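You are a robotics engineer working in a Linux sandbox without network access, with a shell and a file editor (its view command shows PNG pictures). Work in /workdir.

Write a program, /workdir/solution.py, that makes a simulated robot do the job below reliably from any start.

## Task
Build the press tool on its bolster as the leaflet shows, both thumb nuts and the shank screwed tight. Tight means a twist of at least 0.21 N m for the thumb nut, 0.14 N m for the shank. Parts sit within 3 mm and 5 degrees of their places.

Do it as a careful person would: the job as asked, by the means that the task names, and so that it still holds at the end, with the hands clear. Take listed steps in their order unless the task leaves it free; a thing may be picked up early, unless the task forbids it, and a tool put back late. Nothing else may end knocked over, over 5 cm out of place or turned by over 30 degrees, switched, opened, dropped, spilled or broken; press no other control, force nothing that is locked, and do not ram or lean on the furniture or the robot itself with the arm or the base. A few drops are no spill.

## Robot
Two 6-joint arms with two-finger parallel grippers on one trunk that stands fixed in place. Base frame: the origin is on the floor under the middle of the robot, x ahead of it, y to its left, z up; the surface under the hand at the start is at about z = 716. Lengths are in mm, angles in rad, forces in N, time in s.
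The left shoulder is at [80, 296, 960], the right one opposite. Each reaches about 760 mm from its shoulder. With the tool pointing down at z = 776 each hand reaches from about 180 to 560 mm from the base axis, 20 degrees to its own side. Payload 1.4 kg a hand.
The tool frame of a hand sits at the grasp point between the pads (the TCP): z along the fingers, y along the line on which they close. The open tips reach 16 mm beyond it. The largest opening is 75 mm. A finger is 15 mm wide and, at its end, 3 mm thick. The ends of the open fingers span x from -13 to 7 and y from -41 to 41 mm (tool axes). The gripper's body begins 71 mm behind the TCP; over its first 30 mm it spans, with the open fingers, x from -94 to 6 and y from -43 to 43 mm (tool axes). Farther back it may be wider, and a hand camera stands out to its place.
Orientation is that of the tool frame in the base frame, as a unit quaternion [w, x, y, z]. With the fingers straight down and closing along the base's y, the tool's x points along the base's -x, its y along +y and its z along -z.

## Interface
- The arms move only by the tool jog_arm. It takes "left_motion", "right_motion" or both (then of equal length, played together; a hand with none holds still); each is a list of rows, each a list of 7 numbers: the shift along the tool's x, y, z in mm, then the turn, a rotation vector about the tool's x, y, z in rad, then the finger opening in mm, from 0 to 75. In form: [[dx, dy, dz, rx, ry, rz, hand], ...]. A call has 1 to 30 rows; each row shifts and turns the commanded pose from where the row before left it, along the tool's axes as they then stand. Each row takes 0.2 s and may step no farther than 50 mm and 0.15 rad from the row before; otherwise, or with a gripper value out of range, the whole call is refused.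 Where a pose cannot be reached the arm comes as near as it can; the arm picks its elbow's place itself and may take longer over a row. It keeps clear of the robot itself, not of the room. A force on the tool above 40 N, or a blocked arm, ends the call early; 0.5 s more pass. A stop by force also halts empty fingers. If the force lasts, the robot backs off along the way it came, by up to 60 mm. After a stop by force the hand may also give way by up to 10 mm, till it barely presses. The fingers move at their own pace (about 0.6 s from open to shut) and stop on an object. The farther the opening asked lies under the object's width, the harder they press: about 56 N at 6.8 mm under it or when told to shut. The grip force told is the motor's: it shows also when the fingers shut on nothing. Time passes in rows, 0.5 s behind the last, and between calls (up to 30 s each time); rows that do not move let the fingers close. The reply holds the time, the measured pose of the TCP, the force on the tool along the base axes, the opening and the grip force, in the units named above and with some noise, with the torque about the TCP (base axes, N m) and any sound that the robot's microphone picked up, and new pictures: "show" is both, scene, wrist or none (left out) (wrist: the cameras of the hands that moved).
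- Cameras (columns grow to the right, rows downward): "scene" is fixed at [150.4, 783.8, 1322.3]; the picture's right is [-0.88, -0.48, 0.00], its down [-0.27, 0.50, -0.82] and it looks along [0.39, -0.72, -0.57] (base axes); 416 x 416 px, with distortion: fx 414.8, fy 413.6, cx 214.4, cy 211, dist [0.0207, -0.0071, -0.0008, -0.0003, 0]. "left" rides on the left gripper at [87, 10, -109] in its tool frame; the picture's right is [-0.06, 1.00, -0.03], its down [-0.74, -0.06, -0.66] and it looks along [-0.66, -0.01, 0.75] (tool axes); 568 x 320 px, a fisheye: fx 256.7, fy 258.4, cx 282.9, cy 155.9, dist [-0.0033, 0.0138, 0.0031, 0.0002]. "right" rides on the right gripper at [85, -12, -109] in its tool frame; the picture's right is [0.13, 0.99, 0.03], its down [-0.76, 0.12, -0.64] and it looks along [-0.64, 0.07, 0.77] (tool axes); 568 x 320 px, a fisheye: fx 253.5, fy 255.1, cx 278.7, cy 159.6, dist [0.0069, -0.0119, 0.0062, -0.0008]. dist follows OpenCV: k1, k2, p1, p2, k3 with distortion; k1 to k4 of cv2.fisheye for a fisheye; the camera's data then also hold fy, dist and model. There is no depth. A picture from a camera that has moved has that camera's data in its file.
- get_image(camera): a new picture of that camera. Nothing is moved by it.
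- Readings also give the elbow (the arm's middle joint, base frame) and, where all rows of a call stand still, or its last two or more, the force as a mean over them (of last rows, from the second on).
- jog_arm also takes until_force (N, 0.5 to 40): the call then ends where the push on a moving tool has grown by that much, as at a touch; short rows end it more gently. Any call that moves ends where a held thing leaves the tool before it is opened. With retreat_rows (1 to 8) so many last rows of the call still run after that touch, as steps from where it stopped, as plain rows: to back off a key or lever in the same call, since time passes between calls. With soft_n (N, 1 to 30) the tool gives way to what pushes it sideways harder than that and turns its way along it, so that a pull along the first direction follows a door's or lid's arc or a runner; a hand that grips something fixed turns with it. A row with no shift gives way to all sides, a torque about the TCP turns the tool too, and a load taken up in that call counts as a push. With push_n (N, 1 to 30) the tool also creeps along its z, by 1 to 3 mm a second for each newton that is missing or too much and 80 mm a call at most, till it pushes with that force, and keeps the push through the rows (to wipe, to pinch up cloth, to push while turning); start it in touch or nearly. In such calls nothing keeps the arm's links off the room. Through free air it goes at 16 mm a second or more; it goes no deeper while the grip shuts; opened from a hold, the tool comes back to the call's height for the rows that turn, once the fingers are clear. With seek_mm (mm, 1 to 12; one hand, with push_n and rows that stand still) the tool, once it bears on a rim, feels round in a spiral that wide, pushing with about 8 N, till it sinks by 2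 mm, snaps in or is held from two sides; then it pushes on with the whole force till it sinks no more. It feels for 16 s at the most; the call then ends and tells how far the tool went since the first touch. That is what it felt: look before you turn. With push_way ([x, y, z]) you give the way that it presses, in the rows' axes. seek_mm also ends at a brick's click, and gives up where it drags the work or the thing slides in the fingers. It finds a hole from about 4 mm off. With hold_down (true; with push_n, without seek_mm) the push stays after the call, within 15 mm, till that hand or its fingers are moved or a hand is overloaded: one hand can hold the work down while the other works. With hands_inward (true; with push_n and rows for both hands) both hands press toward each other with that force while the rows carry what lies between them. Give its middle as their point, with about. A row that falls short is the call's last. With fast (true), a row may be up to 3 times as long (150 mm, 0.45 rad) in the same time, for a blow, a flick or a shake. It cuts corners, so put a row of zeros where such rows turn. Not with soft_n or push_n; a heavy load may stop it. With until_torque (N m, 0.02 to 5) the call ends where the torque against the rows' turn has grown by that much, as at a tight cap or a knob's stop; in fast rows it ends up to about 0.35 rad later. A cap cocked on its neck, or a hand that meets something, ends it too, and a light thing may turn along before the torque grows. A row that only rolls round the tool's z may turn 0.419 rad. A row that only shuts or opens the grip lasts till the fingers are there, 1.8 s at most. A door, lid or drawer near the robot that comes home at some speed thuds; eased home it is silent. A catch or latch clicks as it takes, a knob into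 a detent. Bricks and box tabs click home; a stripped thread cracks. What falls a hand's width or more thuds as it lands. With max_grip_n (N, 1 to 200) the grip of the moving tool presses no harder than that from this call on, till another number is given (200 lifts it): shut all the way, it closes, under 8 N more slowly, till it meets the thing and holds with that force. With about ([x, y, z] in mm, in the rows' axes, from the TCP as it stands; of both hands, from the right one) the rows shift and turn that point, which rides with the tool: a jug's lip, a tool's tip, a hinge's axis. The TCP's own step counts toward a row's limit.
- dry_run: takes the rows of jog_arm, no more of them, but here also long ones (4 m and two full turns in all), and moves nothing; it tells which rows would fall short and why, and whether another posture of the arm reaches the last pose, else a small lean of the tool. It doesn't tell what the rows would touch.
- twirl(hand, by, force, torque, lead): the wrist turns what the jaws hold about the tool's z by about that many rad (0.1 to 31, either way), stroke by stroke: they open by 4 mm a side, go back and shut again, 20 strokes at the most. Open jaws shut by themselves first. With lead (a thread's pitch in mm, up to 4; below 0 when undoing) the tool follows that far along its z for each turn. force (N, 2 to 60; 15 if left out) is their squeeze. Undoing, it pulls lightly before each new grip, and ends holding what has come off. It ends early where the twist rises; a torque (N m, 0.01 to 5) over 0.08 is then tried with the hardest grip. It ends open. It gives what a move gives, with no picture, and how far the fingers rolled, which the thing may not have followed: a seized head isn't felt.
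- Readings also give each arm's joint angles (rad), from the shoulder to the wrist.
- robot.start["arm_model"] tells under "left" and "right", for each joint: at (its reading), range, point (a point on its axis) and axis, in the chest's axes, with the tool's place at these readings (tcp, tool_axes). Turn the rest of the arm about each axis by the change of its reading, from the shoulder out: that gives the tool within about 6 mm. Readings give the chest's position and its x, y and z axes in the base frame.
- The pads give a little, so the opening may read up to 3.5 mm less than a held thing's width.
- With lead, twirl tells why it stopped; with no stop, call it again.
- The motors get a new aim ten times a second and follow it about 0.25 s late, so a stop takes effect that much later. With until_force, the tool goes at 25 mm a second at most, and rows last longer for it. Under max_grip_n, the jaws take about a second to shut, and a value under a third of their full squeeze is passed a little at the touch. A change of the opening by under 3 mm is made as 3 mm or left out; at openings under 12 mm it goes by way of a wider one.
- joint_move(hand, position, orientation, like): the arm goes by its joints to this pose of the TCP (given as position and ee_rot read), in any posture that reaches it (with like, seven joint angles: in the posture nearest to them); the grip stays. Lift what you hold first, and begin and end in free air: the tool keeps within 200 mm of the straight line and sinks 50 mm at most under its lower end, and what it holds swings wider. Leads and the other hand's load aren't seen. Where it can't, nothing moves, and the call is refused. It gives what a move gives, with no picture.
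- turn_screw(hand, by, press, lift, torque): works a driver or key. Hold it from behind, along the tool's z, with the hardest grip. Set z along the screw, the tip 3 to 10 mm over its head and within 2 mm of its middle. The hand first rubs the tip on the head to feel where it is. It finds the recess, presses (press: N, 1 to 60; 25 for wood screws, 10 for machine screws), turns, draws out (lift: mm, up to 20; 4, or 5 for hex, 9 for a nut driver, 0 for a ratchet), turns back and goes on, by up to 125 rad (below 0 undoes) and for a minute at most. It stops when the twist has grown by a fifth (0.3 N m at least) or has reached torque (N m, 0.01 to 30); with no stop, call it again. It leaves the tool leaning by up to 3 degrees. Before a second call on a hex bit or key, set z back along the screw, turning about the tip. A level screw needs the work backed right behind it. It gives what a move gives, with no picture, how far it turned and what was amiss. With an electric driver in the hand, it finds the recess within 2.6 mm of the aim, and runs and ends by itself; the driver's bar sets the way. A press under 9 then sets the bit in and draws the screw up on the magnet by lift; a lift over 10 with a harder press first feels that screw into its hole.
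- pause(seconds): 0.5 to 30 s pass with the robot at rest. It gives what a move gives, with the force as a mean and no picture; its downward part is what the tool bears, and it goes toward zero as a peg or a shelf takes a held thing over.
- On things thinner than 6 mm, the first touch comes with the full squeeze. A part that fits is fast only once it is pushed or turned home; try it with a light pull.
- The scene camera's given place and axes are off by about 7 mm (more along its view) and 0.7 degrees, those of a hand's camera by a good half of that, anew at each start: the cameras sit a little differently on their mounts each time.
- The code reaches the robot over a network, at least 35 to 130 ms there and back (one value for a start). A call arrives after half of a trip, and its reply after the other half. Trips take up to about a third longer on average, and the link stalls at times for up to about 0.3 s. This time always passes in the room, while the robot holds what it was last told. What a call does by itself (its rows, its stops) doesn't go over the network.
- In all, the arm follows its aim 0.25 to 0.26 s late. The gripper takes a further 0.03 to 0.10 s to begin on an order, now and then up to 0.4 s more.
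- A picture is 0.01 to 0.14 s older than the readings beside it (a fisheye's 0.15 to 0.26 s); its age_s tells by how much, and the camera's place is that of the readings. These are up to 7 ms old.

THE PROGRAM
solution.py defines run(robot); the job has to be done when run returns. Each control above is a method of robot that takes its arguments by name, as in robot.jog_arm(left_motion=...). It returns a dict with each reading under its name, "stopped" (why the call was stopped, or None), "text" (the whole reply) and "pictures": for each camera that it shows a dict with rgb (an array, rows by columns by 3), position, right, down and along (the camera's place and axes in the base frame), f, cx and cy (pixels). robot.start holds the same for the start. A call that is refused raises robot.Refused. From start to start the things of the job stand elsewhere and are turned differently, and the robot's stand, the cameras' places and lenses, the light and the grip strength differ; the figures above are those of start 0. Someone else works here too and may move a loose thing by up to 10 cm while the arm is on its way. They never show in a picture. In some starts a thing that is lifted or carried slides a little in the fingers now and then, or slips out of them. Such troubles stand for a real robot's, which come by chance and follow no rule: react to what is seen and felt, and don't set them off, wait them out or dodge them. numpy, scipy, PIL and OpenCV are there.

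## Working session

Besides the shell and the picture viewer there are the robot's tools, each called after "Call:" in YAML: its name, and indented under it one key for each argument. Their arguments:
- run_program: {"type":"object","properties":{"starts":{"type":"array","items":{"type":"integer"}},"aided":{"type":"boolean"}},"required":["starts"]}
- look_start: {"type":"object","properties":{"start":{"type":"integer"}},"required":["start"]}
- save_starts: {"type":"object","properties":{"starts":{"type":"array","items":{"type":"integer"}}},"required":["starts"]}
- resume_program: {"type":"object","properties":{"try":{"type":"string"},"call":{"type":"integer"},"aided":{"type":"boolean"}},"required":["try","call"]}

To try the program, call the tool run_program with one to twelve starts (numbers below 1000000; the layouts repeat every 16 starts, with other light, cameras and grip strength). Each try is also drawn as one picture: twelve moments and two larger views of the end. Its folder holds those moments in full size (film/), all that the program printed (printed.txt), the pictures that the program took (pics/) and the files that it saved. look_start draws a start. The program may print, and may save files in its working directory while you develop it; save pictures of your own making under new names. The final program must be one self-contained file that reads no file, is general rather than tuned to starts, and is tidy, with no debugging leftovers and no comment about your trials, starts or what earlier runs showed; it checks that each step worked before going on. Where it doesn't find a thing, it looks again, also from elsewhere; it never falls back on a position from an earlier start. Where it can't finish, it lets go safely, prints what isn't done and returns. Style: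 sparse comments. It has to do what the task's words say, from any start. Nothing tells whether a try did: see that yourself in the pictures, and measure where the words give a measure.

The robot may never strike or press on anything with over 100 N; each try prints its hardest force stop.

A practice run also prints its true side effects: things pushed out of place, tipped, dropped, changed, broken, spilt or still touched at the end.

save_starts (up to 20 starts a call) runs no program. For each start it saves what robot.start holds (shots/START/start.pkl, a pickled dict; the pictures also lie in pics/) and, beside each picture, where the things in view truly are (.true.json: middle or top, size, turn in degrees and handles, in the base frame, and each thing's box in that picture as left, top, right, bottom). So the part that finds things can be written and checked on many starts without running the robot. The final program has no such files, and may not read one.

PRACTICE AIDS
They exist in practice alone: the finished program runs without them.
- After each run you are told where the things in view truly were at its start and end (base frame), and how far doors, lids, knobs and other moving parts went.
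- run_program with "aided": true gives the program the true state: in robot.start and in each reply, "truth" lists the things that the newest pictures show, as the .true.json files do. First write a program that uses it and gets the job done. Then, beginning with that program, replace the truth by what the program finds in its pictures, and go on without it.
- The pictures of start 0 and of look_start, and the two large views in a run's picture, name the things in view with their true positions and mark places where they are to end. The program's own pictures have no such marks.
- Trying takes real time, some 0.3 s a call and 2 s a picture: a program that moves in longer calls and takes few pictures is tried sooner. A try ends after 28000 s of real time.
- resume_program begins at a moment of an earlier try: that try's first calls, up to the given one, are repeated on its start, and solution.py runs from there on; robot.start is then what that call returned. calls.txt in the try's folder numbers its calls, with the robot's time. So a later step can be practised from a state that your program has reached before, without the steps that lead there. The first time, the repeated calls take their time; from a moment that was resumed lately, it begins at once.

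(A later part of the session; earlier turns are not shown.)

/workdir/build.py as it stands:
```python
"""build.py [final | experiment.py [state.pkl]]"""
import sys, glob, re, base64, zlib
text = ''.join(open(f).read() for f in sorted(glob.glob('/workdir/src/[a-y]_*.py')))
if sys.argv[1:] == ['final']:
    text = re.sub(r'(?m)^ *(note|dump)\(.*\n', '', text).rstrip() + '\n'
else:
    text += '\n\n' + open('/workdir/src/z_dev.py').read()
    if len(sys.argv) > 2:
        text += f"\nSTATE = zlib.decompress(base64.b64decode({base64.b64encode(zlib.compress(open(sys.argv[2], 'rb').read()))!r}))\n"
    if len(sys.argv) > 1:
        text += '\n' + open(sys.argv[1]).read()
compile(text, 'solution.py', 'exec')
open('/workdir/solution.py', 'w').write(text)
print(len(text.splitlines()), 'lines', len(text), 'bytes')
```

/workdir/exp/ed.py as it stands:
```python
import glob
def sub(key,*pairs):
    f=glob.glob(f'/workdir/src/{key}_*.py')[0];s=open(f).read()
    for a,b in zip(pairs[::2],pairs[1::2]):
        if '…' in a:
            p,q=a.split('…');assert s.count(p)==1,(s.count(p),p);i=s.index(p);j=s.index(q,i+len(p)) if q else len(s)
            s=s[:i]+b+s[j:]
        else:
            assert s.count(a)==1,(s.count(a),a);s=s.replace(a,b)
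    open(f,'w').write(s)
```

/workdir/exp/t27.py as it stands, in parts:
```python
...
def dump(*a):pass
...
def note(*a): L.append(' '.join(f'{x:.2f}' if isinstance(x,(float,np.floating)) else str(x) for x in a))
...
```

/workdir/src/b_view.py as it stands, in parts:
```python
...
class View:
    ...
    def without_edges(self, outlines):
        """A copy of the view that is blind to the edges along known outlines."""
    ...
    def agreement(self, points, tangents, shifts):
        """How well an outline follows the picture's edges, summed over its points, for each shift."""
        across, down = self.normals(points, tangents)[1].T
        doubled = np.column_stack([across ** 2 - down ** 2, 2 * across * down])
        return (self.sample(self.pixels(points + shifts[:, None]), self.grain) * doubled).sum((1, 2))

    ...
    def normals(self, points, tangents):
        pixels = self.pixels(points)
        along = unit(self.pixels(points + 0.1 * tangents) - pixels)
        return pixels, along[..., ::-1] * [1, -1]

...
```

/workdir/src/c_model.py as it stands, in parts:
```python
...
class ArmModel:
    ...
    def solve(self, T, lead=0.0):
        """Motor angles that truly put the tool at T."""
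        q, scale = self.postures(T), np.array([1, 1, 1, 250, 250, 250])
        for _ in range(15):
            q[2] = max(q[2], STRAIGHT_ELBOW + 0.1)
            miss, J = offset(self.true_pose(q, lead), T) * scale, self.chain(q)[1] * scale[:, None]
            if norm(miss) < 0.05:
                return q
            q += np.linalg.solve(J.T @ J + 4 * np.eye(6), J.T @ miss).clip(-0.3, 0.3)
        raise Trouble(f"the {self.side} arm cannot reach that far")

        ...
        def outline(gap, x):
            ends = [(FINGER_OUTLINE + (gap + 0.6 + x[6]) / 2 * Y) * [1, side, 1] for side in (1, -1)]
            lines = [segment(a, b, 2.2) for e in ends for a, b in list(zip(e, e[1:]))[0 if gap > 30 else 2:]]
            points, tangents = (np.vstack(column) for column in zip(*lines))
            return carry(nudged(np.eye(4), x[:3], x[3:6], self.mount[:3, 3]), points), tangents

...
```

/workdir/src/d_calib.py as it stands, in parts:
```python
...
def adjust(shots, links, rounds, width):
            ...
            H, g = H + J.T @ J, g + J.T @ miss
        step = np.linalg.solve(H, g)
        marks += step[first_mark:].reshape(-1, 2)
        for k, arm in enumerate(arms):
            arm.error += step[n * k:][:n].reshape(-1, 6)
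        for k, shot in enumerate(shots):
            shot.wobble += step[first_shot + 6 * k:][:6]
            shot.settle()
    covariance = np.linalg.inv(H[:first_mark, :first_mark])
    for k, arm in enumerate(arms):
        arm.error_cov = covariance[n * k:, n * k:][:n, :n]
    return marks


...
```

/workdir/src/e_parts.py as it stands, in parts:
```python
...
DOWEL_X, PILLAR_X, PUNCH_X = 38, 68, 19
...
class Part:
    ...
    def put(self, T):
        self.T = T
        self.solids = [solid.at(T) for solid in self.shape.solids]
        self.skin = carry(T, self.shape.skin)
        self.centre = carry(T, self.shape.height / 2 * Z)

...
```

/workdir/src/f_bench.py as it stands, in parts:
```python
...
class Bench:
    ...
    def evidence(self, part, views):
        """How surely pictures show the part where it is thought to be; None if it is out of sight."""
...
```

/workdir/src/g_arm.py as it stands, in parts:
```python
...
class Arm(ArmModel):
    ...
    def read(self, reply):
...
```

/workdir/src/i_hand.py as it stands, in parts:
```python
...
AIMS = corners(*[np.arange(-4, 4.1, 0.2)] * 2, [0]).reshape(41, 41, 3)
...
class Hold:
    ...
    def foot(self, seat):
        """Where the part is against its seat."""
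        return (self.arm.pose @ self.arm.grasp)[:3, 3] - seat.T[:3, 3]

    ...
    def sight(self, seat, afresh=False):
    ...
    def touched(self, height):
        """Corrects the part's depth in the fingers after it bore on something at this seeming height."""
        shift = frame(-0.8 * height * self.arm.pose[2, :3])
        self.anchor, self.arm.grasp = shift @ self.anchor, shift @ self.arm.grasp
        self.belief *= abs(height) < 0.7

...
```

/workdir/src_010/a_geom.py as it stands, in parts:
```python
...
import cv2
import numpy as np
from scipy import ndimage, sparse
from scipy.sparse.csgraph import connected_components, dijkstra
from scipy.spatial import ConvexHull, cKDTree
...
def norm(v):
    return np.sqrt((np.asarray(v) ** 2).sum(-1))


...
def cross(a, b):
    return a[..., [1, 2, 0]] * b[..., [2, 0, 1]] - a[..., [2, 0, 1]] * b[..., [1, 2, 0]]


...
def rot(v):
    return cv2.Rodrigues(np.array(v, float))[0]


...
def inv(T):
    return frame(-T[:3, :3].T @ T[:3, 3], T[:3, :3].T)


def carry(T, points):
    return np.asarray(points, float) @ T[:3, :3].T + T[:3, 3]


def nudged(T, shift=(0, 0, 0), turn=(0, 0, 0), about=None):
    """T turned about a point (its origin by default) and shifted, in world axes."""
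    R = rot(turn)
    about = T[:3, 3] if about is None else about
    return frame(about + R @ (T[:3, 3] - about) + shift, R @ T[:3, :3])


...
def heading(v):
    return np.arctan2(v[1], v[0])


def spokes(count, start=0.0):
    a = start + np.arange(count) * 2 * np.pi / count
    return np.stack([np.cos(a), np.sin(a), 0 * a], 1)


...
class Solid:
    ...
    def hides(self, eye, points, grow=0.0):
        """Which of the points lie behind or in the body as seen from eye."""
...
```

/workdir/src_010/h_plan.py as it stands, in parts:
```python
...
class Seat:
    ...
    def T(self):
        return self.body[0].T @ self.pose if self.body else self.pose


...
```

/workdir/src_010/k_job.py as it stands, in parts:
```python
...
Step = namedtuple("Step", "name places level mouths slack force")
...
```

```bash
cd /workdir/exp && export OMP_NUM_THREADS=1; python - <<'EOF'
from ed import sub
import glob
sub('a','def inv(T):…def carry','','import numpy as np\n','import numpy as np\nfrom numpy.linalg import inv, solve\n')
for f in glob.glob('/workdir/src/[b-y]_*.py'):
    s=open(f).read();open(f,'w').write(s.replace('np.linalg.inv(','inv(').replace('np.linalg.solve(','solve('))
EOF
python t27.py 10 v 2>/dev/null| ../sq | sed -n 17,40p | cut -c1-230; python t27.py 5 | ../sq | grep -v seen
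```

```text
0189_seen die p look 4 [0 0.8 0.3 0.3 0.7 1.1]| align 6 [0.4 -0.8 0.3 5.8 2.1 -1.9] 0.94
0191_conf space look 7 [-0.1 -0.7 -0.1 0 1.1 0]| align 5 [0.2 0.2 -0.4 0.7 -0.6 0.6] 0.96| confirm [-0.4 -0.4 0] 0.68 0.51
0196_grip space look 5 [-0.2 -0.3 0.2 -0.5 0.3 1.5]| align 5 [0.1 0.1 -0.2 0.9 -0.6 -0.3] 0.96| track -0.50 0 [0.1 -0.1 0 0.1 0.1 0] 0.72
0199_sigh space look 9 [-0.8 0.8 0 0.1 1.2 2.7]| align 5 [-0.2 -0.9 -0.3 2.7 1.1 -1.5] 0.93| align 4 [0.1 -0.2 0.2 0.5 -0.5 0.9] 0.88| track -0.50 0 [0.1 0 0 0 0.1 0] 0.65|foot [-3.1 -6 36.5] was [-3.4 -5.9 36.2]
0202_sigh space look 7 [1 0.3 -0.1 1.4 -2.4 -2.5]| align 5 [-0.3 -0.1 -0.4 1.6 2 -1.8] 0.91| align 4 [0.1 -0.2 0.2 0.6 -0.1 0.7] 0.84| track 0.00 0 [0 0 0 0 -0.1 0] 0.82|foot [5.1 0.1 32.3] was [5.3 0.1 32.1]
0211_seen space look 8 [0.6 0 0.1 0.1 -0.6 -1.2]| align 5 [-0.2 -0.3 -0.4 2 2.3 -1.2] 0.95
0213_conf space look 8 [0.1 -0.6 -0.1 -0.6 0.5 -2.6]| align 6 [-0.7 -0.3 0.1 0.6 0 -2.7] 0.88| confirm [0 -0.1 0] 0.73 0.40
0224_grip space look 3 [-0.5 0.5 0.1 0.1 0.1 0.3]| align 6 [-0.8 -0.4 0.4 -0.4 -1.6 -2.7] 0.88| track 0.00 0 [0 0 0 0 -0.1 0] 0.69
0227_sigh space look 14 [0.1 -0.5 -0.1 -0.7 0.5 -1.1]| align 6 [-0.1 -0.7 0.1 1.6 -0.7 -0.1] 0.90| align 5 [-0.1 0 0.1 2.2 0 1.1] 0.88| track 0.50 0 [0 0 0 0.2 0 0] 0.58|foot [1.1 -9.3 32.1] was [1.5 -9.3 31.9]
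0232_sigh space look 13 [0.5 0 -0.2 0.7 -0.1 -1.7]| align 6 [0 -0.7 0.1 1.2 0 0.2] 0.91| align 5 [0 0 0.1 2.4 0.1 0.6] 0.83| track 0.50 0 [0 0 0 0 -0.1 0] 0.59|foot [4.5 0.8 31.3] was [4.8 0.9 31.3]
0242_sigh space look 14 [0.7 -0.2 -0.1 0 0.1 -1.1]| align 6 [0.1 -0.7 0.1 1.2 -0.2 0.2] 0.91| align 5 [-0.1 0 0.1 2.6 0.2 1] 0.82| track 0.50 0 [0 -0.1 0 -0.2 -0.1 0] 0.68|foot [3.3 2 34.6] was [4.2 2.4 33.6]
0252_seen space look 10 [0.1 0.1 0.1 -0.1 0.4 -0.8]| align 6 [0 -0.7 0.1 1.4 -0.5 0.2] 0.88
0254_conf strip look 3 [0.6 -1.1 0.2 -0.2 -1.2 -1.7]| align 5 [-0.1 0 -0.1 2 -1.5 0.5] 0.93| confirm [0 0 0.3] 0.98 0.82
0261_grip strip look 5 [0.6 -0.6 0.3 0.3 -1.8 -1]| align 5 [-0.7 -0.3 0.2 -1.2 -2.9 -1.1] 0.91| track 0.00 0 [0.1 0 -0.1 -2.3 -0.9 1.1] 0.99
0264_sigh strip look 6 [-0.3 0.2 -0.2 -0.4 0.3 1.3]| align 5 [-0.2 -0.4 0 1.1 -0.4 0.8] 0.97| align 6 [0 -0.2 0.2 0.4 0.1 0.4] 0.91| track 0.00 0 [0.1 0 -0.2 -1.9 -2.8 0] 0.98|foot [1.9 1.9 34.6] was [1.6 1.7 35.1]
0269_sigh strip look 6 [0.2 0.3 0.3 0.7 -0.2 -1.2]| align 5 [0 -0.2 0 2.1 0.1 -2] 0.95| align 6 [0.1 -0.3 0.2 0.5 0.1 0.4] 0.93| track 0.00 0 [0.1 0 -0.2 -1.7 -1.3 0.2] 0.95|foot [3.6 2.9 22.7] was [3.3 2.8 22.9]
0275_sigh strip look 6 [-0.3 0.1 0.1 -1.3 -0.9 -0.3]| align 5 [-0.2 -0.3 0 1.7 -0.9 -0.6] 0.94| align 6 [0.1 -0.2 0.2 0.4 0.1 0.7] 0.94| track 0.00 0 [0.1 0 -0.2 -2.2 -0.4 0.8] 0.96|foot [2.6 1.9 19.9] was [2.6 1.5 19.3]
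0285_seen strip look 5 [-0.1 0.2 0.2 -0.7 0.5 1.2]| align 6 [-0.9 0.7 -0.2 -3.6 -2.9 3.1] 0.82
0288_conf pilla look 8 [0.3 0.1 -0.6 1.1 1.1 -0.1]| align 4 [-1 0.1 0.3 1.2 -1.8 -2.1] 0.93| confirm [-0.1 0.1 1.6] 0.81 0.44
0296_grip pilla look 3 [2.2 -1.7 0.2 -1.7 -2.6 -2.4]| align 4 [-0.7 -0.1 0.5 -0.2 -1.8 -1.6] 0.84| track 0.50 7 [0 0 0 -0.2 0 0] 0.74
0299_sigh pilla look 8 [0.4 -0.1 0.4 -0.3 -1 -0.1]| align 6 [-0.3 0.1 -0.6 -2.7 0.1 1.2] 0.89| align 7 [-0.3 0.3 -0.1 -0.1 -0.7 0.2] 0.63| track 0.50 7 [0 0 0 -0.5 0 0] 0.69|foot [-0.6 -1.5 31] was [-0.7 -1.6 30.7]
0304_sigh pilla look 7 [1.1 -1 1.7 -3.1 -2.9 0.4]| align 6 [-0.3 0.1 -0.5 -1.4 0.5 1.7] 0.91| align 7 [-0.3 0.3 0.1 -0.3 -0.6 0.1] 0.72| track 0.50 7 [0 0 0 -0.4 0 0] 0.74|foot [4.9 -3.3 27.1] was [5.8 -4.6 25.6]
0314_sigh pilla look 7 [0.1 -1.7 1.6 -3.2 -3.1 -3.2]| align 6 [-0.3 0.4 -0.4 -1.5 0.5 1.4] 0.93| align 7 [-0.2 0.3 0.2 -0.1 -0.4 0] 0.78| track 0.50 15 [0 0 0 0.4 0 0] 0.75|foot [1.2 -0.8 25.7] was [2.6 -3.2 24.8]
0323_sigh pilla look 6 [0 -1.6 1.7 -3.2 -3.8 -2.7]| align 6 [-0.1 0.5 -0.4 -1.9 0.4 0.6] 0.92| align 7 [-0.2 0.3 0.1 -0.1 -0.7 -0.1] 0.80| track 0.50 22 [0 0.1 0 0.8 0 0] 0.63|foot [0.1 0.9 25] was [1.7 -1.1 24.1]
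0077_conf dowel confirm [-0.1 0 3.1] 0.73 0.31
0087_grip dowel track 0.00 0 [0 0 0 -0.1 0 0] 0.54
0090_sigh dowel track 1.00 14 [0 0 0 0 0 0] 0.68|foot [-8.3 -4 30] was [-8 -4.9 30.4]
0093_sigh dowel track 1.00 14 [0 0 0 0.3 -0.1 0] 0.58|foot [1.7 0.6 21.3] was [1.6 0.9 23.2]
0108_conf dowel confirm [0 -0.1 -1] 0.86 0.33
0118_grip dowel track 1.00 0 [0 0 0 0 0 0] 0.40
0121_sigh dowel track -0.50 0 [0 0 0 0.2 0 0] 0.63|foot [-1.7 2.7 31.7] was [-1.9 2.6 32]
0126_sigh dowel track -0.50 0 [0 0 0 0.2 0 0] 0.42|foot [2.4 -1.5 21.7] was [2.2 -1.4 22.9]
0141_conf die p confirm [0 0 -2.6] 0.98 0.79
0148_grip die p track 0.00 0 [0.1 0.1 0.1 -0.1 -4.7 -3.6] 0.97
0151_sigh die p track 0.00 0 [0 0.1 0.2 -0.3 -3 -3.3] 0.94|foot [-0.7 2.7 56.4] was [-1.1 3.1 54.5]
0154_sigh die p track 0.00 0 [0 0.1 0.3 0 -1.9 -3] 0.87|foot [2.7 0.6 44.5] was [2.8 0.6 44]
0167_conf space confirm [-0.8 -0.3 0] 0.83 0.49
0177_grip space track 0.00 0 [0 0 0 0.1 -0.1 0] 0.89
0180_sigh space track -0.50 0 [0.1 0 0 0 0.1 0] 0.69|foot [-2.4 -2.7 37.3] was [-2.2 -3.4 36.8]
0182_sigh space track 0.00 0 [0 0 0 0.1 -0.1 0] 0.78|foot [3.8 0.4 31.1] was [3.7 0.3 30.9]
0194_conf space confirm [-0.1 -1 0] 0.92 0.59
0202_grip space track 0.00 0 [0.1 0.1 0 0 0 0] 0.80
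0205_sigh space track 0.00 0 [0.1 0 0 -0.2 0 0] 0.82|foot [-7.1 -5.2 36.7] was [-7.3 -5.3 36.8]
0207_sigh space track 0.00 0 [0.1 0.1 0 -0.1 0 0] 0.87|foot [2.6 -0.8 29.1] was [2.7 -1 29.6]
0217_conf strip confirm [0 0 0.5] 1.00 0.86
0226_grip strip track 0.00 0 [0 0.1 0 -0.8 -0.1 -0.7] 0.99
0230_sigh strip track 0.00 0 [0 0.1 0 -1 0.1 -0.4] 0.96|foot [3.9 2.4 36] was [4 2.6 35.1]
0235_sigh strip track 0.00 0 [0 0.1 0 -0.7 -0.4 -1] 0.97|foot [2.8 2.6 23.8] was [2.8 2.4 24.6]
0247_conf pilla confirm [-0.2 0.1 1.9] 0.86 0.35
0254_grip pilla track 2.00 7 [0 0 0 -0.1 0 0] 0.74
0257_sigh pilla track 3.00 7 [0 0 0 0 0.1 0] 1.00|foot [-12.1 -2.5 25.3] was [-10.8 -3.9 25.6]
```

View /workdir/pics/v1.png

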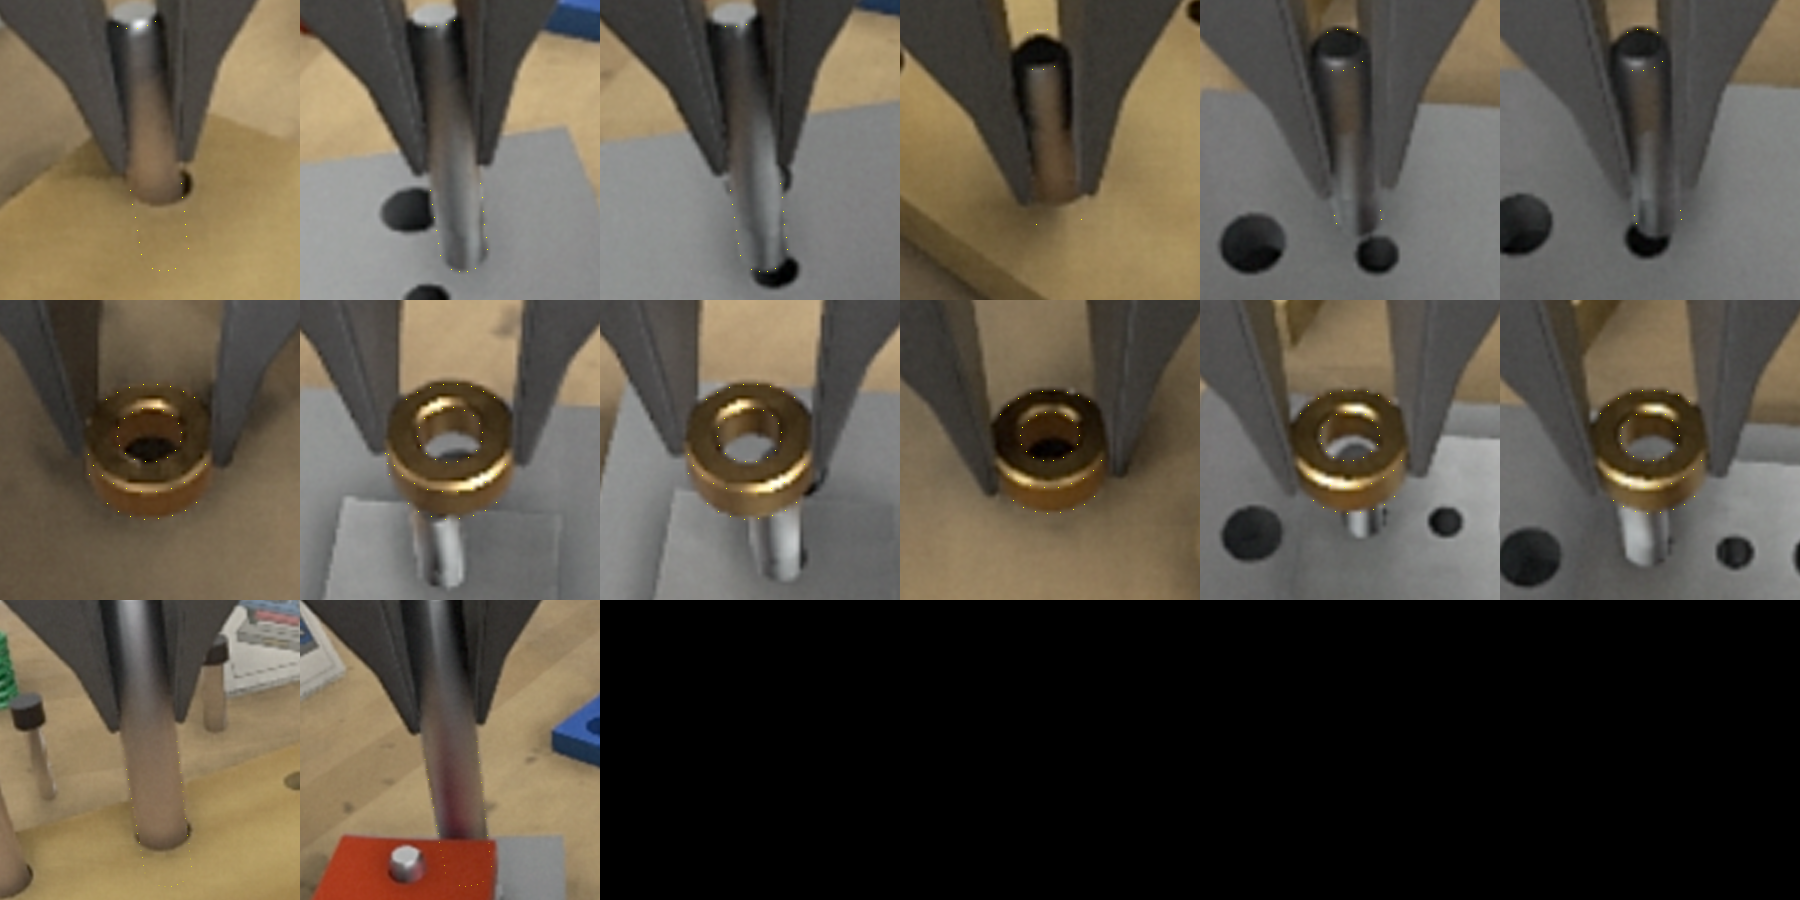

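```bash
cd /workdir/exp && export OMP_NUM_THREADS=1; python - <<'EOF'
from ed import sub
sub('e','''        for x, y, diameter, *levels in [*self.rounds + kind…        self.points, self.tangents''','''        circles = [(x, y, diameter, z) for x, y, diameter, *levels in self.bores for z in levels]
        bevel, inset = kind.bevel, 0.5 if len(self.bores) == 1 else 1.0
        for x, y, diameter, bottom, top in self.rounds:
            circles += [(x, y, diameter - bevel, bottom + bevel / 2),
                        (x, y, diameter - 2 * inset * bevel, top - (1 - inset) * bevel)]
        for x, y, diameter, z in circles:
            out = spokes(int(8 + diameter))
            lines.append((out * diameter / 2 + [x, y, z], cross(Z, out)))
''',
'''    def coloured(''','''    def rims(self, view, others):
        """The outline without the edges that run along the part's axis."""
        points, tangents = self.outline(view, others)
        across = abs(tangents @ self.T[:3, 2]) < 0.9
        return points[across], tangents[across]

    def coloured(''')
sub('b','''        across, down = self.normals(points, tangents)[1].T
''','''        if not len(points):
            return np.zeros(len(shifts))
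        across, down = self.normals(points, tangents)[1].T
''','((self.blockers, 1.2)','((self.blockers, 0.9)')
sub('e','''        if len(points):
            total, count = total + view''','''        total, count = total + view''')
sub('i','''        points, tangents = part.outline(shot, others)
        telling…        pad =''','''        points, tangents = part.rims(shot, others)
''','''        if len(points):
            self.belief = 0.5 * self.belief + np.array(
                [plain''','''        self.belief = 0.5 * self.belief + np.array(
            [plain''',
'''        odds = (1 + (norm(AIMS) / 0.9) ** 2) ** -2
''','''        sight = (self.arm.pose @ (self.arm.mount - self.arm.grasp))[:3, 3]
        spread = [0.8 + 0.6 * min(norm(sight[:2]) / sight[2], 2), 0.9, 1]
        odds = (1 + norm(AIMS @ rot(heading(sight) * Z) / spread) ** 2) ** -2
''','self.touched(foot[2] + 0.4)','self.touched(foot[2] + 0.2)','-0.8 * height','-0.6 * height',
'(norm(AIMS - foot * [1, 1, 0]) / 0.7)','(norm(AIMS - foot * [1, 1, 0]) / 0.9)')
sub('h','''            cost = (0.5 * tilt + tilt ** 2 + 3''','''            eyes = (self.poses @ arm.mount)[..., :3, 3]
            mouth = carry(seat.T, (max(seat.mouths, default=0) + 2) * Z)
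            blind = np.any([solid.hides(mouth, eyes) for p in seat.body for solid in p.solids], 0)
            cost = (0.5 * tilt + (1 + 2 * bool(seat.mouths)) * tilt ** 2 + 1.5 * blind + 3''',
'1.5 * wobbly','0.5 * wobbly')
sub('k','STEPS = […\n\nclass','''STEPS = [Step("dowel", (-DOWEL_X, DOWEL_X), 4, [22], 0, 30),
         Step("die plate", (0,), 22, [62], 0, 18),
         Step("spacer", (-DOWEL_X, DOWEL_X), 36, [62], 12, 12),
         Step("stripper plate", (0,), 46, [62], 0, 18),
         Step("pillar", (-PILLAR_X, PILLAR_X), 4, [22], 0, 30),
         Step("spring", (-PILLAR_X, PILLAR_X), 22, [104], 20, 6),
         Step("bush", (-PILLAR_X, PILLAR_X), 66, [104], 15, 18),
         Step("punch plate", (0,), 70, [104, 90], 0, 18),
         Step("thin punch", (-PUNCH_X, PUNCH_X), 46, [84], 15, 12),
         Step("thick punch", (0,), 46, [84], 15, 12),
         Step("head plate", (0,), 94, [118], 0, 18)]
''',
'''        heights = np.arange(-1.5…        return height''','''        expected = (part.T - seat.T)[2, 3]
        part.put(nudged(seat.T, expected * Z))
        plain = shot.without_edges([p.outline(shot, bench.parts) for p in seat.body])
        heights = np.arange(-2, max(seat.mouths) + 1.5, 0.5)
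        merits = -1.5 * np.log1p(((heights - expected) / 1.5) ** 2)
        for k, height in enumerate(heights):
            part.put(nudged(seat.T, height * Z))
            merits[k] += plain.agreement(*part.rims(shot, bench.parts), np.zeros((1, 3)))[0]
        height = heights[merits.argmax()]
        part.put(nudged(seat.T, height * Z))
        note("SEEN", part.name, expected, height, max(merits), max(merits[abs(heights - height) > 2.5]), bench.evidence(part, [shot]))
        dump("seen", (shot, bench.parts, part, seat))
''')
EOF
cat t20.py; cd ..; python build.py
```

```text
from off import *
import off,types
np.set_printoptions(precision=1)
L=[];off.note=lambda *a:L.append(a)
def fake(s):
    arms,shots,marks,truth=load_survey(s);b=pickle.load(open(f'cache/b{s}.pkl','rb'))
    for a in arms: a.__class__=Arm;a.sign=1 if a.side=='left' else -1;a.held=None;a.grasp=np.eye(4)
    return arms,b
if __name__=='__main__':
  for s in map(int,sys.argv[1:]):
    arms,bench=fake(s);size=bench.size;bench.built=bench.named('bolster');out=[];t=time.time()
    T=frame([400,100,50],tool_axes(.5,.3,.2))
    if s==0: print([(a.postures(T)-a.solve(T))*1e3 for a in arms])
    for step in STEPS:
        for x in step.places:
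            goal=Seat(frame(np.array([x,0,step.level])*size),list(bench.built),[(m-step.level)*size for m in step.mouths],step.slack,step.force)
            c=[p for p in bench.named(step.name) if p not in bench.built]
            if not c: continue
            part=min(c,key=lambda p:norm(p.T[:3,3]-goal.T[:3,3]))
            try:
                a,b=plan(bench,arms,part,goal);u=L[-1][2];out.append(step.name[:3]+':'+'>'.join('LR'[e[1]]+str(e[2]) for e in u[::2])+f'({L[-1][1]-2:.1f})'+'^'*(b.lift>0))
            except Trouble as e: out.append(step.name[:3]+':FAIL'+str(part.centre.round()))
            part.put(goal.T);bench.built.append(part)
    print(s,round(time.time()-t),*out)
1758 lines 87316 bytes
```

Call:
run_program:
  starts: [3,5,7,9,10,11]

```text
start 3: the program ran to its end; ended at 257 s after 154 calls; force stops 0; side effects: none; picture: runs/011_start3/film.png
truly, at the start (base frame, mm): guide pillar middle [536.0, 274.0, 778.0], turned -174.0 degrees; long dowel middle [524.0, 174.0, 757.0], turned 16.0 degrees; brass spacer middle [308.0, -96.0, 730.0], turned 166.0 degrees; pillar spring middle [383.0, 283.0, 747.0], turned 174.0 degrees; bronze guide bush middle [298.0, -10.0, 737.0], turned -71.0 degrees; guide pillar middle [530.0, 224.0, 778.0], turned -147.0 degrees; long dowel middle [518.0, 124.0, 757.0], turned 137.0 degrees; brass spacer middle [482.0, 405.0, 730.0], turned -101.0 degrees; pillar spring middle [534.0, 340.0, 747.0], turned -39.0 degrees; bronze guide bush middle [348.0, 77.0, 737.0], turned -23.0 degrees; die plate middle [336.0, -216.0, 732.0], turned 169.0 degrees; stripper plate middle [452.0, -166.0, 730.0], turned 6.0 degrees; punch plate middle [443.0, -381.0, 749.0], turned -168.0 degrees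; thin punch middle [549.0, -5.0, 749.0], turned -165.0 degrees; thick punch middle [342.0, 407.0, 749.0], turned 112.0 degrees; thin punch middle [602.0, 76.0, 749.0], turned 38.0 degrees
truly, at the end (base frame, mm): guide pillar middle [536.0, 274.0, 778.0], turned -174.0 degrees; long dowel middle [524.0, 174.0, 757.0], turned 16.0 degrees; brass spacer middle [308.0, -96.0, 730.0], turned 166.0 degrees; pillar spring middle [383.0, 283.0, 747.0], turned 174.0 degrees; bronze guide bush middle [298.0, -10.0, 737.0], turned -71.0 degrees; guide pillar middle [530.0, 224.0, 778.0], turned -147.0 degrees; long dowel middle [448.0, -38.0, 752.0], turned -129.0 degrees; brass spacer middle [482.0, 405.0, 730.0], turned -101.0 degrees; pillar spring middle [534.0, 340.0, 747.0], turned -39.0 degrees; bronze guide bush middle [348.0, 77.0, 737.0], turned -23.0 degrees; die plate middle [336.0, -216.0, 732.0], turned 169.0 degrees; stripper plate middle [452.0, -166.0, 730.0], turned 6.0 degrees; punch plate middle [443.0, -381.0, 749.0], turned -168.0 degrees; thin punch middle [549.0, -5.0, 749.0], turned -165.0 degrees; thick punch middle [342.0, 407.0, 749.0], turned 112.0 degrees; thin punch middle [602.0, 76.0, 749.0], turned 38.0 degrees
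EXC <run_path>.Lost: the dowel is not where it was

start 5: the program ran to its end; ended at 775 s after 473 calls; force stops 0; side effects: none; picture: runs/011_start5/film.png
truly, at the start (base frame, mm): guide pillar middle [498.0, 250.0, 771.0], turned 64.0 degrees; long dowel middle [521.0, 151.0, 751.0], turned -152.0 degrees; brass spacer middle [396.0, 277.0, 723.0], turned -37.0 degrees; pillar spring middle [314.0, 341.0, 740.0], turned 171.0 degrees; bronze guide bush middle [287.0, 150.0, 730.0], turned 13.0 degrees; guide pillar middle [510.0, 201.0, 771.0], turned 126.0 degrees; long dowel middle [533.0, 102.0, 751.0], turned 122.0 degrees; brass spacer middle [313.0, 33.0, 723.0], turned -135.0 degrees; pillar spring middle [681.0, 280.0, 740.0], turned -30.0 degrees; bronze guide bush middle [408.0, 394.0, 730.0], turned -61.0 degrees; die plate middle [340.0, -191.0, 725.0], turned 4.0 degrees; stripper plate middle [562.0, -237.0, 723.0], turned -99.0 degrees; punch plate middle [460.0, -297.0, 742.0], turned 84.0 degrees; thin punch middle [572.0, 243.0, 742.0], turned 20.0 degrees; thick punch middle [609.0, 162.0, 742.0], turned 160.0 degrees; thin punch middle [323.0, 171.0, 742.0], turned 23.0 degrees
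truly, at the end (base frame, mm): guide pillar middle [402.0, 20.0, 771.0], turned -64.0 degrees; long dowel middle [416.0, -5.0, 751.0], turned 17.0 degrees; pillar spring middle [401.0, 20.0, 761.0], turned 105.0 degrees; bronze guide bush middle [287.0, 150.0, 730.0], turned 13.0 degrees; guide pillar middle [468.0, -93.0, 771.0], turned -53.0 degrees; long dowel middle [454.0, -68.0, 751.0], turned 93.0 degrees; pillar spring middle [469.0, -93.0, 761.0], turned -73.0 degrees; bronze guide bush middle [408.0, 394.0, 730.0], turned -61.0 degrees; die plate middle [435.0, -36.0, 747.0], turned 121.0 degrees; stripper plate middle [435.0, -36.0, 768.0], turned 120.0 degrees; punch plate middle [460.0, -297.0, 742.0], turned 84.0 degrees; thin punch middle [572.0, 243.0, 742.0], turned 20.0 degrees; thick punch middle [609.0, 162.0, 742.0], turned 160.0 degrees; thin punch middle [323.0, 171.0, 742.0], turned 23.0 degrees; head plate middle [321.0, -434.0, 724.0], turned 49.0 degrees; thumb nut middle [369.0, 89.0, 726.0], turned -4.0 degrees
EXC <run_path>.Trouble: the spring is not in its place

start 7: the program ran to its end; ended at 591 s after 338 calls; force stops 0; side effects: pt pillar1 is still touched; picture: runs/011_start7/film.png
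truly, at the start (base frame, mm): guide pillar middle [501.0, 272.0, 778.0], turned 118.0 degrees; long dowel middle [532.0, 174.0, 758.0], turned 23.0 degrees; brass spacer middle [298.0, 199.0, 730.0], turned 60.0 degrees; pillar spring middle [518.0, 370.0, 747.0], turned 20.0 degrees; bronze guide bush middle [571.0, 270.0, 737.0], turned -85.0 degrees; guide pillar middle [516.0, 223.0, 778.0], turned 12.0 degrees; long dowel middle [547.0, 125.0, 758.0], turned -173.0 degrees; brass spacer middle [367.0, 202.0, 730.0], turned -78.0 degrees; pillar spring middle [311.0, 76.0, 747.0], turned 14.0 degrees; bronze guide bush middle [283.0, -73.0, 737.0], turned 103.0 degrees; die plate middle [577.0, -410.0, 732.0], turned 155.0 degrees; stripper plate middle [366.0, -178.0, 730.0], turned -69.0 degrees; punch plate middle [548.0, -97.0, 749.0], turned 105.0 degrees; thin punch middle [299.0, 392.0, 749.0], turned 13.0 degrees; thick punch middle [321.0, -84.0, 749.0], turned 36.0 degrees; thin punch middle [505.0, 14.0, 749.0], turned 154.0 degrees
truly, at the end (base frame, mm): guide pillar middle [501.0, 272.0, 778.0], turned 118.0 degrees; long dowel middle [438.0, -15.0, 758.0], turned -7.0 degrees; pillar spring middle [518.0, 370.0, 747.0], turned 20.0 degrees; guide pillar middle [443.0, -127.0, 821.0], turned -18.0 degrees; long dowel middle [443.0, -89.0, 758.0], turned 159.0 degrees; die plate middle [440.0, -52.0, 754.0], turned -86.0 degrees; stripper plate middle [440.0, -52.0, 775.0], turned 94.0 degrees; punch plate middle [548.0, -97.0, 749.0], turned 105.0 degrees; thin punch middle [505.0, 14.0, 749.0], turned 154.0 degrees; head plate middle [439.0, -334.0, 731.0], turned 117.0 degrees; thumb nut middle [470.0, -189.0, 733.0], turned -143.0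 degrees; bolster middle [441.0, -52.0, 736.0], turned -86.0 degrees; press tool leaflet middle [768.0, -77.0, 855.0], turned -96.0 degrees; pin stand middle [498.0, 190.0, 737.0], turned -72.0 degrees
EXC <run_path>.Lost: the bolster is not where it was

start 9: the program ran to its end; ended at 614 s after 362 calls; force stops 0; side effects: none; picture: runs/011_start9/film.png
truly, at the start (base frame, mm): guide pillar middle [488.0, 359.0, 771.0], turned -70.0 degrees; long dowel middle [524.0, 264.0, 751.0], turned -87.0 degrees; brass spacer middle [651.0, 324.0, 724.0], turned 97.0 degrees; pillar spring middle [342.0, 354.0, 740.0], turned 147.0 degrees; bronze guide bush middle [359.0, 435.0, 731.0], turned -35.0 degrees; guide pillar middle [506.0, 312.0, 771.0], turned 85.0 degrees; long dowel middle [541.0, 217.0, 751.0], turned -65.0 degrees; brass spacer middle [335.0, -114.0, 724.0], turned -9.0 degrees; pillar spring middle [719.0, 256.0, 740.0], turned 58.0 degrees; bronze guide bush middle [313.0, 451.0, 731.0], turned 50.0 degrees; die plate middle [326.0, -9.0, 726.0], turned -67.0 degrees; stripper plate middle [360.0, -368.0, 724.0], turned 91.0 degrees; punch plate middle [555.0, -341.0, 742.0], turned -105.0 degrees; thin punch middle [352.0, 165.0, 742.0], turned -26.0 degrees; thick punch middle [604.0, 438.0, 742.0], turned 134.0 degrees; thin punch middle [543.0, 23.0, 742.0], turned 144.0 degrees
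truly, at the end (base frame, mm): guide pillar middle [462.0, 41.0, 771.0], turned 11.0 degrees; long dowel middle [460.0, 11.0, 751.0], turned -141.0 degrees; guide pillar middle [455.0, -91.0, 771.0], turned -117.0 degrees; long dowel middle [456.0, -62.0, 751.0], turned -104.0 degrees; pillar spring middle [454.0, -91.0, 762.0], turned -19.0 degrees; die plate middle [458.0, -25.0, 747.0], turned -93.0 degrees; stripper plate middle [458.0, -26.0, 768.0], turned -93.0 degrees; punch plate middle [555.0, -341.0, 742.0], turned -105.0 degrees; thin punch middle [352.0, 165.0, 742.0], turned -26.0 degrees; thin punch middle [543.0, 23.0, 742.0], turned 144.0 degrees; head plate middle [431.0, -215.0, 725.0], turned -171.0 degrees; thumb nut middle [337.0, 231.0, 727.0], turned 95.0 degrees; shank middle [366.0, 25.0, 731.0], turned -17.0 degrees; bolster middle [458.0, -25.0, 730.0], turned -93.0 degrees; press tool leaflet middle [740.0, -57.0, 846.0], turned -82.0 degrees; pin stand middle [489.0, 279.0, 731.0], turned -70.0 degrees
EXC <run_path>.Lost: the spring is not where it was

start 10: the program ran to its end; ended at 1072 s after 614 calls; force stops 0; side effects: none; picture: runs/011_start10/film.png
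truly, at the start (base frame, mm): guide pillar middle [482.0, 281.0, 778.0], turned -164.0 degrees; long dowel middle [470.0, 181.0, 758.0], turned 148.0 degrees; brass spacer middle [353.0, -112.0, 731.0], turned -93.0 degrees; pillar spring middle [539.0, 4.0, 747.0], turned 113.0 degrees; bronze guide bush middle [335.0, 273.0, 738.0], turned 80.0 degrees; guide pillar middle [476.0, 231.0, 778.0], turned 130.0 degrees; long dowel middle [464.0, 131.0, 758.0], turned 45.0 degrees; brass spacer middle [424.0, 63.0, 731.0], turned 66.0 degrees; pillar spring middle [597.0, 137.0, 747.0], turned 93.0 degrees; bronze guide bush middle [338.0, 38.0, 738.0], turned -12.0 degrees; die plate middle [404.0, -428.0, 733.0], turned 46.0 degrees; stripper plate middle [411.0, -287.0, 731.0], turned -96.0 degrees; punch plate middle [493.0, -285.0, 749.0], turned 79.0 degrees; thin punch middle [546.0, 54.0, 749.0], turned 177.0 degrees; thick punch middle [530.0, 113.0, 749.0], turned 117.0 degrees; thin punch middle [283.0, -123.0, 749.0], turned 2.0 degrees
truly, at the end (base frame, mm): guide pillar middle [444.0, -3.0, 778.0], turned -150.0 degrees; long dowel middle [455.0, -30.0, 758.0], turned -75.0 degrees; pillar spring middle [495.0, -124.0, 769.0], turned -8.0 degrees; bronze guide bush middle [335.0, 273.0, 738.0], turned 80.0 degrees; guide pillar middle [495.0, -124.0, 778.0], turned 135.0 degrees; long dowel middle [483.0, -98.0, 758.0], turned 25.0 degrees; pillar spring middle [597.0, 137.0, 747.0], turned 93.0 degrees; bronze guide bush middle [338.0, 38.0, 738.0], turned -12.0 degrees; die plate middle [469.0, -64.0, 754.0], turned -67.0 degrees; stripper plate middle [468.0, -64.0, 775.0], turned 113.0 degrees; punch plate middle [493.0, -285.0, 749.0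], turned 79.0 degrees; thin punch middle [546.0, 54.0, 749.0], turned 177.0 degrees; thick punch middle [530.0, 113.0, 749.0], turned 117.0 degrees; thin punch middle [283.0, -123.0, 749.0], turned 2.0 degrees; head plate middle [328.0, -231.0, 732.0], turned 33.0 degrees; thumb nut middle [355.0, 103.0, 734.0], turned -108.0 degrees
EXC <run_path>.Trouble: the spring is not in its place

start 11: the program ran to its end; ended at 603 s after 377 calls; force stops 0; side effects: none; picture: runs/011_start11/film.png
truly, at the start (base frame, mm): guide pillar middle [468.0, 276.0, 772.0], turned -179.0 degrees; long dowel middle [502.0, 179.0, 751.0], turned -29.0 degrees; brass spacer middle [572.0, 205.0, 723.0], turned -156.0 degrees; pillar spring middle [537.0, 344.0, 740.0], turned 142.0 degrees; bronze guide bush middle [342.0, 378.0, 730.0], turned -170.0 degrees; guide pillar middle [485.0, 228.0, 772.0], turned -112.0 degrees; long dowel middle [519.0, 130.0, 751.0], turned -1.0 degrees; brass spacer middle [304.0, 307.0, 723.0], turned -141.0 degrees; pillar spring middle [242.0, -109.0, 740.0], turned -156.0 degrees; bronze guide bush middle [311.0, 115.0, 730.0], turned -158.0 degrees; die plate middle [313.0, -450.0, 725.0], turned -146.0 degrees; stripper plate middle [362.0, -252.0, 723.0], turned -4.0 degrees; punch plate middle [552.0, -310.0, 742.0], turned 166.0 degrees; thin punch middle [359.0, 263.0, 742.0], turned 24.0 degrees; thick punch middle [353.0, 211.0, 742.0], turned -149.0 degrees; thin punch middle [277.0, 347.0, 742.0], turned -119.0 degrees
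truly, at the end (base frame, mm): guide pillar middle [460.0, -27.0, 772.0], turned 52.0 degrees; long dowel middle [443.0, -51.0, 751.0], turned -98.0 degrees; pillar spring middle [537.0, 344.0, 740.0], turned 142.0 degrees; bronze guide bush middle [342.0, 378.0, 730.0], turned -170.0 degrees; guide pillar middle [384.0, -138.0, 772.0], turned 167.0 degrees; pillar spring middle [383.0, -139.0, 762.0], turned -148.0 degrees; bronze guide bush middle [311.0, 115.0, 730.0], turned -158.0 degrees; die plate middle [422.0, -82.0, 747.0], turned -125.0 degrees; stripper plate middle [422.0, -83.0, 769.0], turned 56.0 degrees; punch plate middle [552.0, -310.0, 742.0], turned 166.0 degrees; thin punch middle [359.0, 263.0, 742.0], turned 24.0 degrees; thick punch middle [353.0, 211.0, 742.0], turned -149.0 degrees; thin punch middle [277.0, 347.0, 742.0], turned -119.0 degrees; head plate middle [311.0, -20.0, 724.0], turned -74.0 degrees; thumb nut middle [436.0, 327.0, 726.0], turned 139.0 degrees; thumb nut middle [284.0, 234.0, 726.0], turned 148.0 degrees
EXC <run_path>.Trouble: the spring is not in its place
```

```bash
cd /workdir && for s in 3 5 7 9 10 11; do echo "== $s"; ./lg 011_start$s | grep -E "PECK|SEEN|GRIP|!!" | sed -e 's/ plate//; s/^\[\([0-9]*\) [0-9]*\]/\1/' | awk '{ if ($2=="GRIP") printf "\n%s %s g%s z%s",$1,$3,$4,$7; else if ($2=="PECK") printf " P%s %s %s",$7,$8,$9; else if ($2=="SEEN") printf " S %s %s m%s/%s e%s",$4,$5,$6,$7,$8; else printf " %s",$0}' | head -16; echo; done
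```

```text
== 3

84 dowel g-1.26 z-0.5] P[-1.8 0.1 -5.4] S 5.08 5.00 m-1.26/-3.28 e0.21
122 dowel g-0.96 z-0.4] P[-3.1 -2.4 -7.9] S 3.48 3.50 m-1.93/-3.43 e0.17
152 dowel g-9.46 z0]
== 5

83 dowel g-0.90 z-0.3] P[0.2 -1.3 -4] S -0.00 0.00 m9.04/-3.08 e0.37
110 dowel g-1.30 z0.1] P[-0.1 0.5 -2] S 0.00 0.50 m5.67/-2.51 e0.30
138 die g-0.21 z-0.3] P[-0.4 -0.3 -8.5] S 0.69 0.50 m99.37/51.09 e0.61
171 spacer g-1.12 z-0.6] P[0.2 -0.4 -10.7] S 6.56 -1.00 m15.37/12.95 e0.41
195 spacer g-1.42 z-0.3] P[-0.6 -0 -9.9] S 11.55 -1.00 m15.40/11.06 e0.45
221 stripper g-0.51 z0.4] P[-0.2 -0.9 -9] S 0.42 0.00 m139.33/100.03 e0.84
254 pillar g-0.71 z-0.4] P[0.7 -0.5 -3.2] S -0.00 0.00 m9.10/7.35 e0.41
281 pillar g-0.71 z-1] P[0.2 0.7 -11.4] S 0.44 -0.50 m9.06/5.52 e0.47
310 spring g-0.76 z0.7] P[-1.6 0.7 -9.4] S 19.10 19.00 m-1.52/-3.58 e0.05
337 spring g-1.16 z2] S 19.41 1.50 m8.07/5.92 e0.55
354 spring g-0.76 z0.2] P[-1.7 1.5 0.2] P[-1.8 1.1 -11.3] S 19.60 4.00 m4.28/3.03 e0.58
400 spring g-0.96 z-0.1] S 3.98 3.50 m7.95/5.20 e0.52
418 spring g-0.96 z3.3] S 3.64 3.50 m9.16/5.23 e0.60
434 spring g-0.96 z-0.5] S 3.69 3.50 m10.78/6.11 e0.54
452 spring g-0.76 z-0.3] S 3.53 3.50 m8.20/4.95 e0.61

== 7

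90 dowel g-1.17 z2.4] P[-0.3 -0.5 -3.2] S 0.00 0.50 m5.89/0.55 e0.36
125 dowel g-1.17 z-0.6] P[-0.5 0.1 -2.9] S -0.00 0.00 m7.29/1.26 e0.53
162 die g-0.34 z-1.1] P[-0.2 -1 -6.6] S 0.33 0.00 m67.31/5.92 e0.49
192 spacer g-1.70 z-0.8] P[1.9 -2.7 -2.9] P[1.9 -2.8 -2.8] P[2.5 -4.5 2.2] P[1.4 -2.8 -0.8] P[0.4 -0.7 -3.5] S 0.23 0.00 m21.68/14.31 e0.45
271 spacer g-1.40 z-0.4] P[-0.3 -0.1 -10] S 4.08 1.00 m26.67/12.48 e0.58
301 stripper g-0.64 z0.5] P[-0.5 0.3 -1.2] S 0.00 0.00 m117.76/74.43 e0.74
333 pillar g-0.88 z-0.5]
== 9

84 dowel g-1.12 z0.1] P[-1.2 0.2 -5.9] S -0.00 3.00 m3.99/0.99 e0.59
117 dowel g-1.12 z-0.4] S 0.08 0.50 m3.55/-1.23 e0.25
138 dowel g-1.12 z0.7] P[-0.3 -0.5 -4.2] S -0.00 0.50 m4.67/1.01 e0.54
170 die g-0.11 z-0.6] P[-1.2 0.3 -9.4] S -0.00 -0.50 m73.98/21.13 e0.51
196 spacer g-1.16 z-0.5] P[-0.4 -1.5 -11.6] S 6.84 -1.00 m18.41/16.31 e0.46
226 spacer g-1.76 z0.8] P[-1.4 -0.4 -7.9] S 9.48 -0.50 m15.66/0.60 e0.46
252 stripper g-0.41 z-0.9] P[-0.7 0 -12.7] S -0.00 -1.00 m121.48/72.76 e0.74
284 pillar g-0.74 z0.5] P[-0.5 -0.1 -16] S 0.00 1.50 m9.32/7.41 e0.36
313 pillar g-0.74 z1.1] P[-0.5 0.6 -9.9] S -0.00 0.50 m13.30/8.51 e0.35
340 spring g-0.72 z-0.3] P[-3.4 3.9 -14.8] S 19.20 44.50 m0.14/-0.51 e0.02
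== 10

88 dowel g-0.85 z4.7] P[-0.7 0.6 -0.6] P[2 0.8 -2.4] S 0.79 -0.50 m6.72/-1.69 e0.46
129 dowel g-1.05 z0.9] P[0.4 0.7 -2.7] S 0.22 -1.50 m5.79/-0.61 e0.40
165 die g0.11 z0.5] P[1.7 0.8 4.2] P[-1.2 -0.4 -6.9] S 0.74 0.50 m96.83/55.06 e0.61
204 spacer g-1.42 z0.1] P[-0.9 -0.2 -10.6] S 9.67 -0.50 m11.90/11.84 e0.34
233 spacer g-1.32 z-0.7] P[0.3 -0.4 -9.9] S 9.13 -0.50 m12.02/10.64 e0.38
257 stripper g-0.29 z-0.5] P[0.9 1.2 0.5] P[0.7 0.1 0] P[-0.1 2.1 0.2] P[0.6 0.7 -0.4] P[0.9 1.1 0.4] P[1.5 1.1 0.3] P[-0.3 0.8 0.3] P[0.3 0.2 0.2] P[-0.6 -0.6 -8] S -0.00 -0.50 m112.86/74.64 e0.65
343 pillar g-0.64 z0.3] P[-2.3 2.6 1] P[0.5 -0.2 0.4] P[-0 1.3 -0.1] P[-0.8 0.6 -0.8] P[-0.6 0.6 -0.3] P[1 0.8 0.3] P[0.5 -0.2 -0.6] S -0.00 1.00 m6.34/2.38 e0.47
431 pillar g-0.84 z-0.6] P[0.8 0.4 -15.5] S 0.81 0.50 m14.37/6.98 e0.24
467 spring g-0.54 z-1.7] P[-3.1 -1.1 -12.3] S 18.75 18.50 m1.25/-0.57 e0.06
497 spring g-0.94 z-0.7] P[1.1 5.4 18.4] P[1.8 5 6.7] P[-1.4 -3.2 -17.7] S 1.51 4.00 m2.84/2.79 e0.48
556 spring g-0.74 z-0.7] S 4.09 4.50 m8.16/4.85 e0.41
574 spring g-0.74 z-0.5] S 4.90 4.50 m7.82/5.56 e0.42
588 spring g-0.74 z1.2] S 4.74 5.00 m7.79/5.32 e0.27
607 spring g-0.94 z-1.8] S 4.74 5.00 m9.96/5.68 e0.48
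== 11

85 dowel g-1.10 z1] P[-0.9 -0.4 -2.6] S -0.00 0.00 m6.33/-0.82 e0.57
113 dowel g-1.20 z-1.1] P[-1 -0.5 -3.4] S 0.00 0.50 m6.38/-0.08 e0.57
140 die g0.09 z0.3] P[-1.2 -0.2 -11.4] S 0.54 0.50 m101.17/49.36 e0.63
166 spacer g-1.48 z-0.9] P[-0.2 -0.6 -9.9] S 7.64 1.00 m25.49/19.46 e0.62
186 spacer g-1.38 z0.5] P[-0.2 0 -9.5] S 8.86 1.00 m20.40/14.75 e0.52
213 stripper g-0.21 z0.7] P[-0.6 -0.4 -8.8] S 0.20 -0.50 m129.88/79.80 e0.77
242 pillar g-0.54 z-0.2] P[0.8 -1 -14.1] S 0.60 0.00 m11.38/6.20 e0.49
270 pillar g-0.74 z0.1] P[0.9 -1.1 -11] S -0.00 0.50 m12.32/5.70 e0.66
294 spring g-0.73 z-0.1] P[0.1 -0.2 -7.4] S 19.83 4.50 m3.39/2.38 e0.55
322 spring g-0.73 z0.5] S 4.50 4.00 m6.36/2.82 e0.58
337 spring g-0.53 z-0.7] S 4.00 3.50 m5.26/0.65 e0.58
349 spring g-0.73 z0.6] S 3.50 3.50 m-0.00/-2.41 e0.40
361 spring g-0.53 z-0] S 3.50 3.50 m-0.00/-2.41 e0.36
372 spring g-0.53 z0.5] S 3.50 3.50 m-0.00/-2.41 e0.49
```

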